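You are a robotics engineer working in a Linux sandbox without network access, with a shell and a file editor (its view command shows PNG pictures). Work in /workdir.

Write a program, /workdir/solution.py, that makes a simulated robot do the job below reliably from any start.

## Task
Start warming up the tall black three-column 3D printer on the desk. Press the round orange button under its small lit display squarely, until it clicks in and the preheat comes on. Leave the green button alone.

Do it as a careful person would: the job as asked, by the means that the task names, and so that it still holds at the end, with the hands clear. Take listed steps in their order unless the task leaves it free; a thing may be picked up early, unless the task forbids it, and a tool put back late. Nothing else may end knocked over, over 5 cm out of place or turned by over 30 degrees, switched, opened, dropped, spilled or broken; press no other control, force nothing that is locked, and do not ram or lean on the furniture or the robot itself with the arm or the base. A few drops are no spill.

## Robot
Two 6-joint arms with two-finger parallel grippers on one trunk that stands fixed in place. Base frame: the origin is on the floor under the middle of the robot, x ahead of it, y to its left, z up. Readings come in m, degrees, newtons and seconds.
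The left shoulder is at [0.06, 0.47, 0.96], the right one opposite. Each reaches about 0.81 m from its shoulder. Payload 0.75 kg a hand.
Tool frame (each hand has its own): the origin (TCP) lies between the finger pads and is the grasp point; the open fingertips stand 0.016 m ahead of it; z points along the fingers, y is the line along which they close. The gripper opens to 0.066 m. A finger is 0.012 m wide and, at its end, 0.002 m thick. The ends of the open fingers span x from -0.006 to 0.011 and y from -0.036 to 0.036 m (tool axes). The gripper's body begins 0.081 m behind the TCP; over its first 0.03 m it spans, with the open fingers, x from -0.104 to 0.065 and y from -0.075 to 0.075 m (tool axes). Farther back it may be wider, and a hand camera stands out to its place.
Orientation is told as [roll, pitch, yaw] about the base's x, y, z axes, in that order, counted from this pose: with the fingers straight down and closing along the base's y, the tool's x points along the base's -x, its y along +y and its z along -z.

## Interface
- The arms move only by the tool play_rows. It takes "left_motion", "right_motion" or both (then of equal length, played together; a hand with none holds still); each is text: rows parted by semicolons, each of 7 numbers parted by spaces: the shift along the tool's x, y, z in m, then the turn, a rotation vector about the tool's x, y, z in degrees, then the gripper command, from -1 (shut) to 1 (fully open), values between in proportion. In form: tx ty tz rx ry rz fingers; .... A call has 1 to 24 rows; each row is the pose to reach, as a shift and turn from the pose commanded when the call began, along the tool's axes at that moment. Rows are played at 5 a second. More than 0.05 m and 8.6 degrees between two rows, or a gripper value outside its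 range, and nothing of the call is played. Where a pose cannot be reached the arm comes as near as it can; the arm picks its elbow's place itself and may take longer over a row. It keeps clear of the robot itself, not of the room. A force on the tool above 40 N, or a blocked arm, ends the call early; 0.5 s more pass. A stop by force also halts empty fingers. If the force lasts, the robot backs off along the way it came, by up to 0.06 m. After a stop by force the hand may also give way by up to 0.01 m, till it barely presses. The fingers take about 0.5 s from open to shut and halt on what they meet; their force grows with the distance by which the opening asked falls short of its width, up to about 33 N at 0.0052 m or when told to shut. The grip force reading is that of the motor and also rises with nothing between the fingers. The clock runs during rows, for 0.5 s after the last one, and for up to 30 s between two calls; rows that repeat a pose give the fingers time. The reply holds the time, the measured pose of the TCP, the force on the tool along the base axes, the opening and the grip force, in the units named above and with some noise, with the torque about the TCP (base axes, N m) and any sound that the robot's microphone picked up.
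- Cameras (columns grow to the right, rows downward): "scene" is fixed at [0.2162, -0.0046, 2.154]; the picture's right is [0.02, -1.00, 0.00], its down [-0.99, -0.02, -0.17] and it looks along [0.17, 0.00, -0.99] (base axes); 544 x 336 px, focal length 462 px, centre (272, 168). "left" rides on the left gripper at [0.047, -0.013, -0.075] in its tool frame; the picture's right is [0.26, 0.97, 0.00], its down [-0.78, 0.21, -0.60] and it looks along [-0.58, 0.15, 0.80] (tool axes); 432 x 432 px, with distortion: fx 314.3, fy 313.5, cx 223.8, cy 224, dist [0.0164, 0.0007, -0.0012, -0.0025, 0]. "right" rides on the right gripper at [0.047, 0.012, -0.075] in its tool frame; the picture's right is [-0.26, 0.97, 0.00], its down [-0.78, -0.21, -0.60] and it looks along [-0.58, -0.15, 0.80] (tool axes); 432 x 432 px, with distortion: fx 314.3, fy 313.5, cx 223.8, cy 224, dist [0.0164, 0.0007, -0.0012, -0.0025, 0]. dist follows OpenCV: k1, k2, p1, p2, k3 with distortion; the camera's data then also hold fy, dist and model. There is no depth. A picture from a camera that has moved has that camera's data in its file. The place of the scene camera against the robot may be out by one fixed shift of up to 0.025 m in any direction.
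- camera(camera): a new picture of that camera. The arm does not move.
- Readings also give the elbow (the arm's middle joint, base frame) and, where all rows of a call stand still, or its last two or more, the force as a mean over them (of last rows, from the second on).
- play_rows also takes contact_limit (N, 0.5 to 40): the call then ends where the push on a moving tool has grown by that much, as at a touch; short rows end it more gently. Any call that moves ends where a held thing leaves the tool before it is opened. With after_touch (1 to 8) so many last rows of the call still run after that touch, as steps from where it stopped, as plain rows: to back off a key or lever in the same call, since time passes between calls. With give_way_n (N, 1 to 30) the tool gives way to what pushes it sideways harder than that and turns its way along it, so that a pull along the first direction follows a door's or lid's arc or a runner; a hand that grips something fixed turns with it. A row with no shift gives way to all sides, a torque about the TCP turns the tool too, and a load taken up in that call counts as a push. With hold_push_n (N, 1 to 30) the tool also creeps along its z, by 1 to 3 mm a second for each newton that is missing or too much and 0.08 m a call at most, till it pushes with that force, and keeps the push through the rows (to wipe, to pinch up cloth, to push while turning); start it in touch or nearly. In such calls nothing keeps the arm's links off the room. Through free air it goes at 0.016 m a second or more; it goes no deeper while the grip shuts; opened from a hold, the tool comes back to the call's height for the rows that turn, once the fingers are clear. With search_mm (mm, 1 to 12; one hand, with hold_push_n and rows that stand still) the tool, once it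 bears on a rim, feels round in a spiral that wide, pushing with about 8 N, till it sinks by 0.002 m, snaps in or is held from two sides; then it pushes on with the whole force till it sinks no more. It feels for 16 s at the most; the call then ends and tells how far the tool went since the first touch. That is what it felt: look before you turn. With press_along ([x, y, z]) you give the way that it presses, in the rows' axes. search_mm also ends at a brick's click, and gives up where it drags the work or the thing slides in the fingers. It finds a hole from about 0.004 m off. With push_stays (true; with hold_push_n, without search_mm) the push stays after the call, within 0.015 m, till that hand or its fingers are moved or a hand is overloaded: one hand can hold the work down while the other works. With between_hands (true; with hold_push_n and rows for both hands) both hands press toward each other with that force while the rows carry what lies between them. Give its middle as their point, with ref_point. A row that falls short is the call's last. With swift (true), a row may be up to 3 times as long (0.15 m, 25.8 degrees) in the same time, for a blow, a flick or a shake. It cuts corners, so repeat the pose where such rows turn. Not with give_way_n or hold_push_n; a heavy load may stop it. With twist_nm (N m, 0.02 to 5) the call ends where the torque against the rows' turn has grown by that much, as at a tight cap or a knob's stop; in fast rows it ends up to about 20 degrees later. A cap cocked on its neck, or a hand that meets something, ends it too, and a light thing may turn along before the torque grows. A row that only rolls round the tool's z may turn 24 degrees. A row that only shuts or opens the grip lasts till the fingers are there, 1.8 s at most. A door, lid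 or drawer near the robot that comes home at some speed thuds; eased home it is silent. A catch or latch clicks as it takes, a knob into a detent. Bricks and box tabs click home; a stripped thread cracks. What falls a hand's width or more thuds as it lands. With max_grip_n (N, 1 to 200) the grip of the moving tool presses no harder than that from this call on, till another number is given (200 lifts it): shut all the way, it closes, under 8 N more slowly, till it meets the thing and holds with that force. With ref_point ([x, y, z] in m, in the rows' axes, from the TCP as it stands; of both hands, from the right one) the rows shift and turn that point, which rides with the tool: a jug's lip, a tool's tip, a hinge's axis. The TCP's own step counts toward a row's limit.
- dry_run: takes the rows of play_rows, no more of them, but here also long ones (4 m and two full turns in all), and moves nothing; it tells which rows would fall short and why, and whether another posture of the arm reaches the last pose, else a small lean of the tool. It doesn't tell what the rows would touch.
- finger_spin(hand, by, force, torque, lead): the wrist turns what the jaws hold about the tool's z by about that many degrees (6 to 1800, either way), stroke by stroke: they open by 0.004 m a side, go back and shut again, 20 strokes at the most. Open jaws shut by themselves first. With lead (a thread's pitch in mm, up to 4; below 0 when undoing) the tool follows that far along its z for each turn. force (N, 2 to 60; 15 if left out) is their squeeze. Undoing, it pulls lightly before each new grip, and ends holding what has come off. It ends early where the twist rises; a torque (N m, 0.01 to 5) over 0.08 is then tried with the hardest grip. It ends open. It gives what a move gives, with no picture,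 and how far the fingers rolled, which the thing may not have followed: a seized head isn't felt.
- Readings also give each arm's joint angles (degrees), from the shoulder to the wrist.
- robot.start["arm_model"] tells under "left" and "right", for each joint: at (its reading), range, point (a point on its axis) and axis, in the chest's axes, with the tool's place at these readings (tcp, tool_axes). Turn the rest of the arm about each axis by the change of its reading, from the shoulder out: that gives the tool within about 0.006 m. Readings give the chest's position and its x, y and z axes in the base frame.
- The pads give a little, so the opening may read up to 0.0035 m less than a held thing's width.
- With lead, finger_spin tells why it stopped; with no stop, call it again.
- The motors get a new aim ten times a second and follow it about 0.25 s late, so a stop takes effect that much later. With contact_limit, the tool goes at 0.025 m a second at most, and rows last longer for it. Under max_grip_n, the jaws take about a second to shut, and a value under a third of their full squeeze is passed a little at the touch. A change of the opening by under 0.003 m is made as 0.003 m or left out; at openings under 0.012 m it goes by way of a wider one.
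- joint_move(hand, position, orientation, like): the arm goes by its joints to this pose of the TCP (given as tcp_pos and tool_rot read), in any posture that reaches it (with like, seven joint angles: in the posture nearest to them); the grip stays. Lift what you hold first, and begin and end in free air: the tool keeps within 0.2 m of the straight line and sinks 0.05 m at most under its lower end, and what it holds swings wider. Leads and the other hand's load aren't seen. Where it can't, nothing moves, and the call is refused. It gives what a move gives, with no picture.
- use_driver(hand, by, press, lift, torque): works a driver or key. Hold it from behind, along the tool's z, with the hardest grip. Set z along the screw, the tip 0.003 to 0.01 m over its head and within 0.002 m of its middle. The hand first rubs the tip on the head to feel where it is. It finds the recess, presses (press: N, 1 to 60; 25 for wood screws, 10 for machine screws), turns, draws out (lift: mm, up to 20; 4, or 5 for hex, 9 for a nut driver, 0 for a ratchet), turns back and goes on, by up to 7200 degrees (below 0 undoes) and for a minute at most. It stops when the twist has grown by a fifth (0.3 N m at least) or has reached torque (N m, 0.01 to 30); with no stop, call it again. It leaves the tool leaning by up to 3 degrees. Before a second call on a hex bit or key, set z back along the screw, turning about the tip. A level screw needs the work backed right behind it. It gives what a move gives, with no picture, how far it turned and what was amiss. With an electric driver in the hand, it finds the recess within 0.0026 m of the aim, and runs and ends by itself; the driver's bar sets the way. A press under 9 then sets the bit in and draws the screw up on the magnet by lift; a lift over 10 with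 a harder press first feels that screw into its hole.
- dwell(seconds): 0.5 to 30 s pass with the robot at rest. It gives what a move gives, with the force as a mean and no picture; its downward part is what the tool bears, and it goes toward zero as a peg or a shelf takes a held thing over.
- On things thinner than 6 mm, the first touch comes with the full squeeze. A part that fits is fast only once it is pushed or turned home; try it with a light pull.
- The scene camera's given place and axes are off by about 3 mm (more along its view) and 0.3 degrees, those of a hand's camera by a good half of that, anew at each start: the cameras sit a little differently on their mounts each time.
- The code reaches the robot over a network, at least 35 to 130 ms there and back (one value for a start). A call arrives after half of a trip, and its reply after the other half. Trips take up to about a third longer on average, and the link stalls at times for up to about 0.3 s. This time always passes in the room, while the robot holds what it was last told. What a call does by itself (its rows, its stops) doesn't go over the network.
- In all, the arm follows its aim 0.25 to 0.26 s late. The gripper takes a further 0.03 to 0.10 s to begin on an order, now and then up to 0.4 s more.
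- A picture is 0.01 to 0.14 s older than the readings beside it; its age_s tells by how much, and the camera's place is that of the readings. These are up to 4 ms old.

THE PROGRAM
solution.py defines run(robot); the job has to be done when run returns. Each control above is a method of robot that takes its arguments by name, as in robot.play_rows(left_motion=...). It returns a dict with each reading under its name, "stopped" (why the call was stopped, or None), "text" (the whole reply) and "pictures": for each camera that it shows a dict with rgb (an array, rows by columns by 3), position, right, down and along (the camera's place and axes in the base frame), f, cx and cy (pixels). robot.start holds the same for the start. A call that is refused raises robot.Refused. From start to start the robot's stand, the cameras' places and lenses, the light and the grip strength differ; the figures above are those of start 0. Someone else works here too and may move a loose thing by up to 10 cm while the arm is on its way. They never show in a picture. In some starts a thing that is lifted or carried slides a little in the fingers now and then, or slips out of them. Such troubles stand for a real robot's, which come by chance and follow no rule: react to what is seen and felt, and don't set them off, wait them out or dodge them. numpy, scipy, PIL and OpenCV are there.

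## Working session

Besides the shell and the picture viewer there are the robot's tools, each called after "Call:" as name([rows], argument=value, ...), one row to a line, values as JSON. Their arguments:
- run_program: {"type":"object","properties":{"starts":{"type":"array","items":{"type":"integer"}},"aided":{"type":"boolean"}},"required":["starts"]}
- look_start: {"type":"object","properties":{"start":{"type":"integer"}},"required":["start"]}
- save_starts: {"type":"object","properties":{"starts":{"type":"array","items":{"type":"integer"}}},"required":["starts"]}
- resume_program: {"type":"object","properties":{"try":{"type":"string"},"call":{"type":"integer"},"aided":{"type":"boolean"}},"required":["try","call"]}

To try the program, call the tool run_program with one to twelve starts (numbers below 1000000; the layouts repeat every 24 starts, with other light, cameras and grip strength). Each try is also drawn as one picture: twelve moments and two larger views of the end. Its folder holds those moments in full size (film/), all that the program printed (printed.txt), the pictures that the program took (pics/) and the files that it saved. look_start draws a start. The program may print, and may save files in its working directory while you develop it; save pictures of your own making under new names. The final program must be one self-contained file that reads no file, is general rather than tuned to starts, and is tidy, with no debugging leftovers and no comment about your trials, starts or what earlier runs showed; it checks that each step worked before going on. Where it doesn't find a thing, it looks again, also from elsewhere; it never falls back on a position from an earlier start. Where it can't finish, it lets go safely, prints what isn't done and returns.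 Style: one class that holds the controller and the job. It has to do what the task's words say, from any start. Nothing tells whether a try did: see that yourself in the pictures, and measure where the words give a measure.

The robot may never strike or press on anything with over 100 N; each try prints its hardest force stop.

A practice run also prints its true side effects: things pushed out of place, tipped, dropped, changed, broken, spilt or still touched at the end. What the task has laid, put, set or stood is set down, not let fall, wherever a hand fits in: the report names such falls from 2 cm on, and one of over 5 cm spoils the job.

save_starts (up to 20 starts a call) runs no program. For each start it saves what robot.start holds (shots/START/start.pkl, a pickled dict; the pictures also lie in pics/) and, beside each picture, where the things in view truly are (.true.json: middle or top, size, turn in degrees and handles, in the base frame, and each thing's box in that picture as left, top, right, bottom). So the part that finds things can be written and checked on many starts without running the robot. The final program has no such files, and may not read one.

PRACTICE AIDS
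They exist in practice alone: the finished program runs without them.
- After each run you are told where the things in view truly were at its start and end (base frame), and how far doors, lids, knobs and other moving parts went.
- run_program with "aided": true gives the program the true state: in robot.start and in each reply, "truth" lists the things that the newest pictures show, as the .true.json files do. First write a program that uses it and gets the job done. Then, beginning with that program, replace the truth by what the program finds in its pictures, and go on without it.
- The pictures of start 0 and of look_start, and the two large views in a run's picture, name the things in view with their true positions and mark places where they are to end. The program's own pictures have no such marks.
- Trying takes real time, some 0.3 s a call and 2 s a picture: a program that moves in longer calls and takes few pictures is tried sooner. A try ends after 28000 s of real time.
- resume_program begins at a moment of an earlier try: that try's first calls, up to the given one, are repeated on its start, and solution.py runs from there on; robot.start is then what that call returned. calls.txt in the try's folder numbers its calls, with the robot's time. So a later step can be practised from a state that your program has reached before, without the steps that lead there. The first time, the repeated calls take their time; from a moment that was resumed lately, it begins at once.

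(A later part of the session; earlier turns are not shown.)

```bash
cd /workdir && md5sum solution.py main.py && ls runs | tail -20 && ls runs/021_start301 runs/021_start301/pics | head -80 && cat solution.py
```

```text
74566375923d46df8acda3c115e0bded  solution.py
74566375923d46df8acda3c115e0bded  main.py
018_start14
018_start15
019_start14
019_start7
019_start9
020_start0
020_start1
020_start2
021_start301
021_start302
021_start303
021_start304
021_start305
021_start306
021_start307
021_start308
021_start309
021_start310
021_start311
021_start312
runs/021_start301:
calls.txt
film
film.png
pics
printed.txt
solution.py

runs/021_start301/pics:
000_left.json
000_left.png
000_right.json
000_right.png
000_scene.json
000_scene.png
001_scene.json
001_scene.png
005_left.json
005_left.png
007_left.json
007_left.png
009_left.json
009_left.png
011_left.json
011_left.png
014_left.json
014_left.png
016_left.json
016_left.png
018_left.json
018_left.png
020_left.json
020_left.png
023_left.json
023_left.png
032_left.json
032_left.png
035_left.json
035_left.png
037_left.json
037_left.png
039_left.json
039_left.png
041_left.json
041_left.png
044_left.json
044_left.png
046_left.json
046_left.png
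048_left.json
048_left.png
053_left.json
053_left.png
056_left.json
056_left.png
058_left.json
058_left.png
061_left.json
061_left.png
063_left.json
063_left.png
066_left.json
066_left.png
"""Start the delta printer's preheat with one square press of its orange button.

The scene camera gives a first fix on the control panel. From there the hand camera steers the
fingertips, because the arm's own readings are too coarse for that. The button toggles, so it is
pressed again only when the display shows that the printer stays cold.

A pose is a pair (position, axes) in the base frame, with the axes as columns. The panel's frame
has its origin in the middle of the orange button's face, x into the panel, y left and z up.
"""
import cv2
import numpy as np
from scipy.optimize import least_squares
from scipy.spatial.transform import Rotation


class PreheatJob:
    # The control panel, in its own frame (m).
    BUTTON_DIAMETER = 0.018
    GREEN_MIDDLE = np.array([0.0, -0.036, 0.0])
    ORANGE = np.array([[x, radius * np.cos(angle), radius * np.sin(angle)]
                       for x, radius in ((0.0, 0.0072), (0.0018, 0.009), (0.0055, 0.009))
                       for angle in np.linspace(0, 2 * np.pi, 48, endpoint=False)])
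    GREEN = ORANGE + GREEN_MIDDLE
    LETTERING = np.array([[0.0078, y, z] for y, z in (
        (0.0082, 0.0368), (0.0082, 0.0421), (0.0071, 0.0432), (-0.0441, 0.0432),
        (-0.0419, 0.0368))])
    DISPLAY = np.array([[0.0078, y, z] for y, z in (
        (0.012, 0.048), (-0.048, 0.048), (-0.048, 0.032), (0.012, 0.032))])
    THREE_DIGITS = 0.35  # from 100 degrees on, the temperature takes up more of the line than this
    STEADY = 0.07  # two views of the same reading differ by less than this
    WARM_UP_TIME = 25.0  # seconds; ample for the preheat to reach three digits

    # The hand, in the tool's frame (m).
    SIDE = {"left": 1.0, "right": -1.0}
    FULL_OPENING = 0.066
    FINGERTIP = np.array([0.003, 0.0, 0.016])  # the middle of the shut fingers' end
    TO_TOP_EDGE = np.array([0.006, 0.0, 0.0])
    FINGERS_DOWN = np.diag([-1.0, 1.0, -1.0])
    FACING = np.array([[0.0, 0.0, 1.0], [0.0, -1.0, 0.0], [1.0, 0.0, 0.0]])  # camera on top

    # Places of the fingertip in the panel's frame, and its gaps from the buttons' faces (m).
    OVERVIEW = np.array([-0.16, 0.0, 0.06])
    READING_PLACE = np.array([-0.075, 0.0, 0.015])
    POISED = np.array([-0.007, 0.0, 0.0])
    PRESSED = np.array([0.0054, 0.0, 0.0])  # the button's travel and the arm's give
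    SIGHTING_GAP = 0.018
    RELEASED_GAP = 0.05
    CLEAR_GAP = 0.16

    # What is left to go after each step of an approach (m); only far steps turn the hand.
    FAR_STEPS = (0.140, 0.113, 0.087, 0.061)
    NEAR_STEPS = (0.038, 0.021, 0.009, 0.0)

    ATTEMPTS = 5

    # Outlines are compared by how far they reach in these picture directions.
    DIRECTIONS = np.array([[np.cos(angle), np.sin(angle)]
                           for angle in np.linspace(0, 2 * np.pi, 24, endpoint=False)])

    def __init__(self, robot):
        self.robot = robot
        self.readings = robot.start
        self.hand = "left"
        self.opening = self.FULL_OPENING
        self.fingertip, self.sighted = self.FINGERTIP, False
        self.veer = np.zeros(3)  # how far the hand strays from its readings for each metre ahead
        self.panel = None
        self.picture = None

    # ---------------------------------------------------------------- finding the panel

    @staticmethod
    def lens(picture):
        matrix = np.array([[picture["f"], 0.0, picture["cx"]],
                           [0.0, picture.get("fy", picture["f"]), picture["cy"]],
                           [0.0, 0.0, 1.0]])
        return matrix, np.array(picture.get("dist", np.zeros(5)), float)

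    @staticmethod
    def camera_axes(picture):
        return np.column_stack([picture["right"], picture["down"], picture["along"]])

    def project(self, picture, pose, points):
        """Pixels of points that are given in the frame of this pose."""
        seen = (pose[0] + points @ pose[1].T - picture["position"]) @ self.camera_axes(picture)
        return cv2.projectPoints(seen, np.zeros(3), np.zeros(3), *self.lens(picture))[0][:, 0]

    def ray(self, picture, pixel):
        x, y = cv2.undistortPoints(np.array([[pixel]], float), *self.lens(picture))[0, 0]
        return self.camera_axes(picture) @ [x, y, 1.0]

    @staticmethod
    def outline(strength, region, level):
        """Sub-pixel convex outline of what exceeds the level within the region."""
        zoom = 4
        grown = cv2.dilate(region.astype(np.uint8), np.ones((5, 5), np.uint8))
        x, y, w, h = cv2.boundingRect(grown)
        fine = cv2.resize((strength * grown)[y:y + h, x:x + w], None, fx=zoom, fy=zoom,
                          interpolation=cv2.INTER_LINEAR)
        points = cv2.findNonZero((fine > level).astype(np.uint8))
        if points is None:
            return None
        return (cv2.convexHull(points)[:, 0] + 0.5) / zoom - 0.5 + [x, y]

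    def blobs(self, strength, floor):
        """Outlines, at half their peak, of the strongest patches of one colour."""
        joined = cv2.morphologyEx((strength > floor).astype(np.uint8), cv2.MORPH_CLOSE,
                                  np.ones((3, 3), np.uint8))
        count, labels, stats, _ = cv2.connectedComponentsWithStats(joined)
        weight = np.bincount(labels.ravel(), strength.ravel(), count)
        found = []
        for label in 1 + np.argsort(-weight[1:])[:8]:
            if stats[label, cv2.CC_STAT_AREA] >= 8:
                region = labels == label
                peak = np.percentile(strength[region], 85)
                found.append(self.outline(strength, region, peak / 2))
        return [points for points in found if points is not None and len(points) > 4]

    @staticmethod
    def middle_and_width(points):
        middle, radius = cv2.minEnclosingCircle(points.astype(np.float32))
        return np.array(middle), 2 * radius

    def button_pairs(self, picture):
        """Outlines of an orange and a green patch of like size, side by side."""
        smooth = cv2.GaussianBlur(picture["rgb"].astype(np.float32), (0, 0), 0.6)
        red, green, blue = cv2.split(smooth)
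        rows, columns = np.indices(red.shape)
        for green_outline in self.blobs(green - np.maximum(red, blue), 18):
            middle, width = self.middle_and_width(green_outline)
            size = 2 * int(0.8 * width) + 3
            orangeness = cv2.morphologyEx(np.maximum(red - green, 0), cv2.MORPH_TOPHAT,
                                          np.ones((size, size), np.uint8))
            orangeness *= np.hypot(columns - middle[0], rows - middle[1]) < 3.2 * width
            for orange_outline in self.blobs(orangeness, max(25, 0.35 * orangeness.max())):
                if 0.6 < self.middle_and_width(orange_outline)[1] / width < 1.6:
                    yield orange_outline, green_outline

    def lettering(self, picture, panel):
        """Outline of the cyan lettering, if there is any where the display should be."""
        red, green, blue = cv2.split(picture["rgb"].astype(np.float32))
        corners = np.clip(self.project(picture, panel, self.DISPLAY), -2000, 2000)
        region = np.zeros(red.shape, np.uint8)
        cv2.fillConvexPoly(region, np.round(corners).astype(np.int32), 1)
        region = cv2.dilate(region, np.ones((3, 3), np.uint8)) > 0
        if np.count_nonzero(region & (np.minimum(green, blue) - red > 30)) < 6:
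            return None
        glow = blue * (blue > 0.9 * np.maximum(red, green))
        return self.outline(glow, region, 0.6 * np.percentile(glow[region], 99))

    def fit_panel(self, picture, guess, trusted_axes, spread, parts):
        """The pose that lays the (model, outline) parts over each other, and its misfit in pixels.

        The axes are held near the trusted ones, within the spread (degrees about x, y, z).
        The robust loss lets the fingers hide some of an outline.
        """
        height, width = picture["rgb"].shape[:2]
        measured = []
        for model, points in parts:
            reach = points @ self.DIRECTIONS.T
            ends = points[reach.argmax(axis=0)]
            inside = np.all((ends > 1) & (ends < [width - 2, height - 2]), axis=1)
            measured.append((model, self.DIRECTIONS[inside], reach.max(axis=0)[inside]))

        def pose(x):
            turn = Rotation.from_rotvec(x[3:6], degrees=True).as_matrix()
            return guess + x[:3] / 1000, turn @ trusted_axes

        def misfit(x):
            panel = pose(x)
            return np.concatenate([
                (self.project(picture, panel, model) @ directions.T).max(axis=0) + blur - reach
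                for (model, directions, reach), blur in zip(measured, (x[6], x[6], x[7]))])

        def residuals(x, scale):
            error = misfit(x)
            robust = np.sign(error) * scale * np.sqrt(np.log1p((error / scale) ** 2))
            return np.concatenate([robust / 0.4, x[3:6] / spread, x[6:] / 0.4])

        x = np.zeros(8)  # shift (mm), turn (degrees), blur of the buttons and the lettering (px)
        for scale in (3.0, 1.0, 0.4):
            x = least_squares(residuals, x, args=(scale,), max_nfev=40).x
        return pose(x), np.median(np.abs(misfit(x)))

    def find_panel(self, picture, trusted_axes, spread, needs_display=True):
        """The panel's pose in this picture, or None."""
        best, least = None, 0.9
        for orange, green in self.button_pairs(picture):
            (middle, _), (_, width) = self.middle_and_width(orange), self.middle_and_width(green)
            distance = picture["f"] * self.BUTTON_DIAMETER / width
            guess = picture["position"] + self.ray(picture, middle) * distance
            parts = [(self.ORANGE, orange), (self.GREEN, green)]
            panel, misfit = self.fit_panel(picture, guess, trusted_axes,
                                           np.minimum(spread, [5, 1, 30]), parts)
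            letters = self.lettering(picture, panel)
            if letters is not None:
                parts.append((self.LETTERING, letters))
                panel, misfit = self.fit_panel(picture, panel[0], trusted_axes, spread, parts)
            if misfit < least and (letters is not None or not needs_display):
                best, least = panel, misfit
        return best

    def take_picture(self, camera):
        return self.robot.camera(camera=camera)["pictures"][camera]

    def look(self, first=False):
        """Update the panel's pose from the hand camera; False if it isn't seen."""
        spread = (5.0, 5.0, 8.0) if first else (0.7, 0.7, 0.7)
        for _ in range(2):
            picture = self.take_picture(self.hand)
            panel = self.find_panel(picture, self.panel[1], spread, needs_display=first)
            if panel is not None:
                self.picture, self.panel = picture, panel
                return True
        return False

    # ---------------------------------------------------------------- finding the fingertips

    def camera_in_tool(self):
        position, axes = self.tool_pose()
        return (self.picture["position"] - position) @ axes

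    def finger_corner(self, button_middle, channel, inward):
        """The top inner corner of a finger that shows dark against a button, or None.

        It is given where it appears in the plane of the fingers' ends. The channel is the
        button's colour, and inward is the way along the tool's y in which the finger shuts.
        """
        tool = self.tool_pose()
        span = np.arange(-0.012, 0.012, 0.0001)
        offsets = np.stack(np.meshgrid(span, inward * span, [0.0], indexing="ij"), -1)[:, :, 0]
        grid = self.FINGERTIP + self.TO_TOP_EDGE - [0.0, inward * self.opening / 2, 0.0] + offsets
        pixels = self.project(self.picture, tool, grid.reshape(-1, 3)).astype(np.float32)
        shade = cv2.GaussianBlur(self.picture["rgb"][..., channel].astype(np.float32), (0, 0), 0.6)
        shade = cv2.remap(shade, pixels.reshape(len(span), -1, 2), None, cv2.INTER_LINEAR)

        eye = (self.picture["position"] - self.panel[0]) @ self.panel[1]
        rays = (grid - self.camera_in_tool()) @ tool[1].T @ self.panel[1]
        off_middle = np.linalg.norm(eye - rays * eye[0] / rays[..., :1] - button_middle, axis=-1)
        on_button = off_middle < 0.42 * self.BUTTON_DIAMETER
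        if not on_button.any():
            return None
        dark = np.percentile(shade[on_button], 2)
        lit = shade[on_button & (shade > 2 * dark + 10)]
        if len(lit) < 0.1 * np.count_nonzero(on_button):
            return None

        finger = on_button & (shade < (dark + np.median(lit)) / 2)
        rows = np.flatnonzero(np.count_nonzero(finger, axis=1) > 5)[-30:]
        if len(rows) < 30:
            return None
        columns = [np.flatnonzero(finger[row])[-1] for row in rows]
        if off_middle[rows, columns].max() > 0.39 * self.BUTTON_DIAMETER:
            return None
        return grid[rows[-1], int(np.median(columns[:20]))]

    def measure_fingertip(self):
        """Place the fingertip against the camera; the fingers' seen spacing gives its depth."""
        corners = (self.finger_corner(np.zeros(3), 0, 1.0),
                   self.finger_corner(self.GREEN_MIDDLE, 1, -1.0))
        if any(corner is None for corner in corners):
            return False
        camera = self.camera_in_tool()
        gaps = [self.robot.dwell(seconds=0.5)[f"{self.hand}_finger_gap"] for _ in range(5)]
        scale = np.mean(gaps) / (corners[1][1] - corners[0][1])
        fingertip = camera + scale * (np.mean(corners, axis=0) - camera) - self.TO_TOP_EDGE
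        if np.linalg.norm(fingertip - self.FINGERTIP) > 0.012:
            return False
        self.fingertip = fingertip
        return True

    # ---------------------------------------------------------------- reading the display

    def display_patch(self):
        """The display from the newest picture, flattened and scaled to 0..1; None if cut off."""
        corners = self.project(self.picture, self.panel, self.DISPLAY).astype(np.float32)
        letters = self.project(self.picture, self.panel, self.LETTERING)
        height, width = self.picture["rgb"].shape[:2]
        if (np.any(letters < 2) or np.any(letters > [width - 3, height - 3])
                or self.lettering(self.picture, self.panel) is None):
            return None
        flat = np.float32([[0, 0], [240, 0], [240, 64], [0, 64]])
        patch = cv2.warpPerspective(self.picture["rgb"][..., 1].astype(np.float32),
                                    cv2.getPerspectiveTransform(corners, flat), (240, 64))
        dark, lit = np.percentile(patch, [30, 98])
        return np.clip((patch - dark) / (lit - dark), 0, 1).astype(np.float32)

    @staticmethod
    def temperature_share(patch):
        """How much of the line its first word, the temperature, takes up."""
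        lit = np.flatnonzero(np.count_nonzero(patch > 0.6, axis=0) > 1)
        space = np.diff(lit).argmax()
        return (lit[space] - lit[0]) / (lit[-1] - lit[0])

    @staticmethod
    def display_change(before, after):
        """The largest mean difference over a digit's width, once the patches are aligned."""
        inner = after[4:-4, 4:-4]
        x, y = cv2.minMaxLoc(cv2.matchTemplate(before, inner, cv2.TM_SQDIFF))[2]
        difference = before[y:y + inner.shape[0], x:x + inner.shape[1]] - inner
        return cv2.blur(np.abs(cv2.GaussianBlur(difference, (0, 0), 1.5)), (20, 28)).max()

    # ---------------------------------------------------------------- moving

    def tool_pose(self):
        turn = Rotation.from_euler("xyz", self.readings[f"{self.hand}_tool_rot"], degrees=True)
        return np.array(self.readings[f"{self.hand}_tcp_pos"]), turn.as_matrix() @ self.FINGERS_DOWN

    def tip_in_panel(self):
        position, axes = self.tool_pose()
        return (position + axes @ self.fingertip - self.panel[0]) @ self.panel[1]

    def pose_at(self, place):
        """The tool's pose that faces the panel with the fingertip at this place of its frame."""
        axes = self.panel[1] @ self.FACING
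        return self.panel[0] + self.panel[1] @ place - axes @ self.fingertip, axes

    def offset_to(self, pose):
        """Shift and turn, in the tool's axes, from where the tool is read to be to this pose."""
        position, axes = self.tool_pose()
        turn = Rotation.from_matrix(axes.T @ pose[1]).as_rotvec(degrees=True)
        return np.concatenate([(pose[0] - position) @ axes, turn])

    def play(self, offset, pace):
        """Shift and turn by at most the pace (m) a row, as far as one call goes, and settle.

        False if the arm is stopped.
        """
        count = int(max(np.linalg.norm(offset[:3]) / pace, np.linalg.norm(offset[3:]) / 7)) + 1
        fingers = 2 * self.opening / self.FULL_OPENING - 1
        rows = [" ".join(f"{value:.5f}" for value in (*offset * min(row / count, 1), fingers))
                for row in range(1, count + 2)]
        self.readings = self.robot.play_rows(**{f"{self.hand}_motion": "; ".join(rows[:24])})
        return not self.readings["stopped"]

    def move(self, pose, pace=0.02):
        return self.play(self.offset_to(pose), pace)

    def travel(self, pose):
        """A long move through free air, with the fingers open to clear the camera's view."""
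        self.opening = self.FULL_OPENING
        waypoints = [pose]
        if np.linalg.norm(self.offset_to(pose)[3:]) > 120:
            # Roll over by way of the side on which the wrist has room.
            roll = Rotation.from_euler("z", -90 * self.SIDE[self.hand], degrees=True).as_matrix()
            waypoints.insert(0, (pose[0], pose[1] @ roll))
        if not all(self.move(waypoint, pace=0.035) for waypoint in waypoints):
            return False
        rest = self.offset_to(pose)
        arrived = np.linalg.norm(rest[:3]) < 0.015 and np.linalg.norm(rest[3:]) < 8
        return arrived or self.move(pose, pace=0.035)

    def shift(self, step):
        """A short move along the panel's axes that allows for the hand's veer."""
        shift = self.panel[1] @ (step - self.veer * step[0]) @ self.tool_pose()[1]
        return self.play(np.concatenate([shift, np.zeros(3)]), pace=0.016)

    def back_off(self, gap):
        """Draw the hand briskly back along its fingers, if it is nearer to the panel than this."""
        if self.panel is not None and self.tool_pose()[1][:, 2] @ self.panel[1][:, 0] > 0.9:
            distance = min(gap + self.tip_in_panel()[0], 0.2)
            if distance > 0.01:
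                self.play(np.array([0.0, 0.0, -distance, 0.0, 0.0, 0.0]), pace=0.02)

    def creep_to(self, place):
        """One short step ahead and a look; False if the place lies too far off or aside."""
        step = place - self.tip_in_panel()
        if step[0] > 0.04 or np.linalg.norm(step[1:]) >= 0.7 * step[0] or not self.shift(step):
            return False
        expected = self.tip_in_panel()
        if not self.look():
            return False
        strayed = (self.tip_in_panel() - expected) * [0.0, 1.0, 1.0]
        self.veer = (self.veer + np.clip(strayed / step[0], -0.15, 0.15)) / 2
        return True

    def approach(self, goal, opening):
        """Steer the fingertip to a place in front of the panel, with a look after every step.

        Friction makes the hand sag or climb whenever a joint reverses. So the way only leads
        ahead, slanting down and away from the shoulder, and its last step is square to the panel.
        """
        def on_the_way(distance):
            aside = 0.2 * max(distance - self.NEAR_STEPS[-2], 0.0)
            return goal + [-distance, aside * self.SIDE[self.hand], aside]

        self.opening, self.veer = self.FULL_OPENING, np.zeros(3)
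        for distance in self.FAR_STEPS:
            if not (self.move(self.pose_at(on_the_way(distance))) and self.look()):
                return False
        self.opening = opening
        if not all(self.creep_to(on_the_way(distance)) for distance in self.NEAR_STEPS):
            return False
        lean = np.linalg.norm(self.offset_to(self.pose_at(goal))[3:5])
        return np.linalg.norm(self.tip_in_panel() - goal) < 0.0035 and lean < 6

    # ---------------------------------------------------------------- the job

    def look_out(self, y, yaw=0.0):
        """A pose close in front of the robot that faces the room, y and yaw toward its own side."""
        side = self.SIDE[self.hand]
        turn = Rotation.from_euler("z", side * yaw, degrees=True).as_matrix()
        return np.array([0.26, side * y, 1.20]), turn @ self.FACING

    def change_hands(self):
        """Put the hand in use out of the way and go on with the other."""
        if self.SIDE[self.hand] * self.tool_pose()[0][1] < 0.35:
            self.travel(self.look_out(0.45))
        self.hand = "right" if self.hand == "left" else "left"
        self.fingertip, self.sighted = self.FINGERTIP, False

    def search(self):
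        """Find the panel with the scene camera, or else with each hand's from several places."""
        for _ in range(2):
            self.panel = self.find_panel(self.take_picture("scene"), np.eye(3), (0.4, 0.4, 30.0))
            if self.panel is not None:
                return True
        for _ in self.SIDE:
            for y, yaw in ((0.40, 0.0), (0.20, 0.0), (0.05, 0.0), (0.05, -30.0)):
                if not self.travel(self.look_out(y, yaw)):
                    break
                self.panel = self.find_panel(self.take_picture(self.hand), np.eye(3), (4, 4, 30))
                if self.panel is not None:
                    return True
            self.change_hands()
        return False

    def face_panel(self):
        """Bring a hand in front of the panel, with the panel in its camera."""
        if not self.search():
            return False
        if self.SIDE[self.hand] * self.panel[0][1] < -0.04:
            self.change_hands()
        for aside in ((0, 0, 0), (-0.02, 0.04, -0.04), (-0.02, -0.04, 0.04)):
            if not self.travel(self.pose_at(self.OVERVIEW + aside)):
                return False
            if self.look(first=True):
                return True
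        return False

    def sight_fingertips(self):
        """Hold the half-open fingers in front of the two buttons, to see where they truly are.

        False if the hand can't be brought there.
        """
        sight_line = self.FINGERTIP + self.TO_TOP_EDGE - self.camera_in_tool()
        beyond = self.SIGHTING_GAP / sight_line[2]
        goal = self.GREEN_MIDDLE / 2 - self.FACING @ (self.TO_TOP_EDGE + beyond * sight_line)
        opening = np.linalg.norm(self.GREEN_MIDDLE) / (1 + beyond)
        for y, z in ((0.0, 0.0015), (0.003, 0.005), (-0.003, 0.005), (0.0, -0.003)):
            if not self.approach(goal + [0.0, y, z], opening):
                return False
            self.sighted = self.measure_fingertip()
            self.back_off(self.CLEAR_GAP)
            if self.sighted:
                return True
        print("The fingertips did not show against the buttons; going by their given place.")
        return True

    def line_up(self):
        """Poise the shut fingertips before the button; return what went wrong, if anything."""
        if not self.face_panel():
            return "no hand camera could be brought to face the printer's panel"
        if not (self.sighted or self.sight_fingertips()):
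            return "the fingertips could not be brought in front of the buttons"
        if not self.approach(self.POISED, opening=0.0):
            return "the fingertips could not be lined up with the orange button"
        return None

    def press(self):
        """One brisk stroke, deeper only if there is no click, and off again; True if it clicked.

        Lingering part of the way in could switch the preheat twice.
        """
        step = self.PRESSED - self.tip_in_panel()
        for _ in range(3):
            free = self.shift(step)
            clicked = "click" in str(self.readings.get("heard"))
            if clicked or not free:
                break
            step = np.array([0.004, 0.0, 0.0])
        self.back_off(self.RELEASED_GAP)
        return clicked

    def read_display(self):
        """The display as seen from the reading place; the hand moves only if it has to."""
        for rise in (0.0, 0.0, 0.01, 0.02):
            place = self.READING_PLACE + [-rise, 0.0, rise]
            if np.linalg.norm(self.tip_in_panel() - place) > 0.012:
                self.move(self.pose_at(place))
            patch = self.display_patch() if self.look() else None
            if patch is not None:
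                return patch
        return None

    def preheat_is_on(self):
        """Watch the temperature: on if it settles at three digits, off if it stays below them.

        None if the display can't be read or does neither.
        """
        self.opening = self.FULL_OPENING
        deadline = self.readings["time_s"] + self.WARM_UP_TIME
        before = self.read_display()
        for _ in range(20):
            if before is None:
                break
            self.readings = self.robot.dwell(seconds=3.0)
            after = self.read_display()
            if after is not None:
                if self.temperature_share(after) < self.THREE_DIGITS:
                    if self.readings["time_s"] > deadline:
                        return False
                elif self.display_change(before, after) < self.STEADY:
                    return True
            before = after
        return None

    def start_preheat(self):
        """Do the job, and tell how it ended."""
        for _ in range(self.ATTEMPTS):
            problem = self.line_up()
            if problem is None:
                press = "the button " + ("clicked" if self.press() else "was not heard to click")
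                is_on = self.preheat_is_on()
                if is_on is None:
                    return f"Not known to be done: {press}, but the display gave no clear reading."
                if is_on:
                    return f"Done: {press}, and the display shows the printer hot."
                problem = f"{press}, but the printer stayed cold"
            print(f"This attempt failed: {problem}.")
            self.back_off(self.CLEAR_GAP)
        return f"Not done, the preheat is not on: {problem}."

    def run(self):
        try:
            outcome = self.start_preheat()
        except self.robot.Refused as refusal:
            outcome = f"Not done, the preheat is not known to be on: {refusal}"
        self.back_off(self.CLEAR_GAP)
        print(outcome)


def run(robot):
    PreheatJob(robot).run()
```

```bash
cd /workdir && cat > montage.py <<'EOF'
import sys, glob, os
import numpy as np
from PIL import Image, ImageDraw
prefix, out = sys.argv[1], sys.argv[2]
tiles=[]
for d in sorted(glob.glob(f'runs/{prefix}_start*')):
    pics=sorted(glob.glob(d+'/pics/*_left.png')+glob.glob(d+'/pics/*_right.png'), key=os.path.basename)
    im=Image.open(pics[-1]).convert('RGB')
    dr=ImageDraw.Draw(im); dr.rectangle([0,415,230,432],fill=(0,0,0)); dr.text((3,418), os.path.basename(d)+' '+os.path.basename(pics[-1]), fill=(255,255,0))
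    tiles.append(im)
W=4; H=(len(tiles)+W-1)//W
m=Image.new('RGB',(432*W,432*H))
for i,t in enumerate(tiles): m.paste(t,(432*(i%W),432*(i//W)))
m.save(out)
EOF
python3 montage.py 021 m021.png; cat runs/021_start301/printed.txt; cat runs/021_start301/calls.txt | cut -c1-150 | tail -25
```

```text
Done: the button clicked, and the display shows the printer hot.
33 33.1 s play_rows
34 33.3 s camera
35 34.5 s play_rows
36 34.7 s camera
37 36.0 s play_rows
38 36.1 s camera
39 37.2 s play_rows
40 37.3 s camera
41 38.4 s play_rows
42 38.5 s camera
43 39.6 s play_rows
44 41.1 s play_rows
45 42.5 s play_rows
46 42.6 s camera
47 46.3 s dwell
48 46.5 s camera
49 50.2 s dwell
50 50.3 s camera
51 54.0 s dwell
52 54.1 s camera
53 57.8 s dwell
54 58.0 s camera
55 61.6 s dwell
56 61.8 s camera
57 63.9 s play_rows
```

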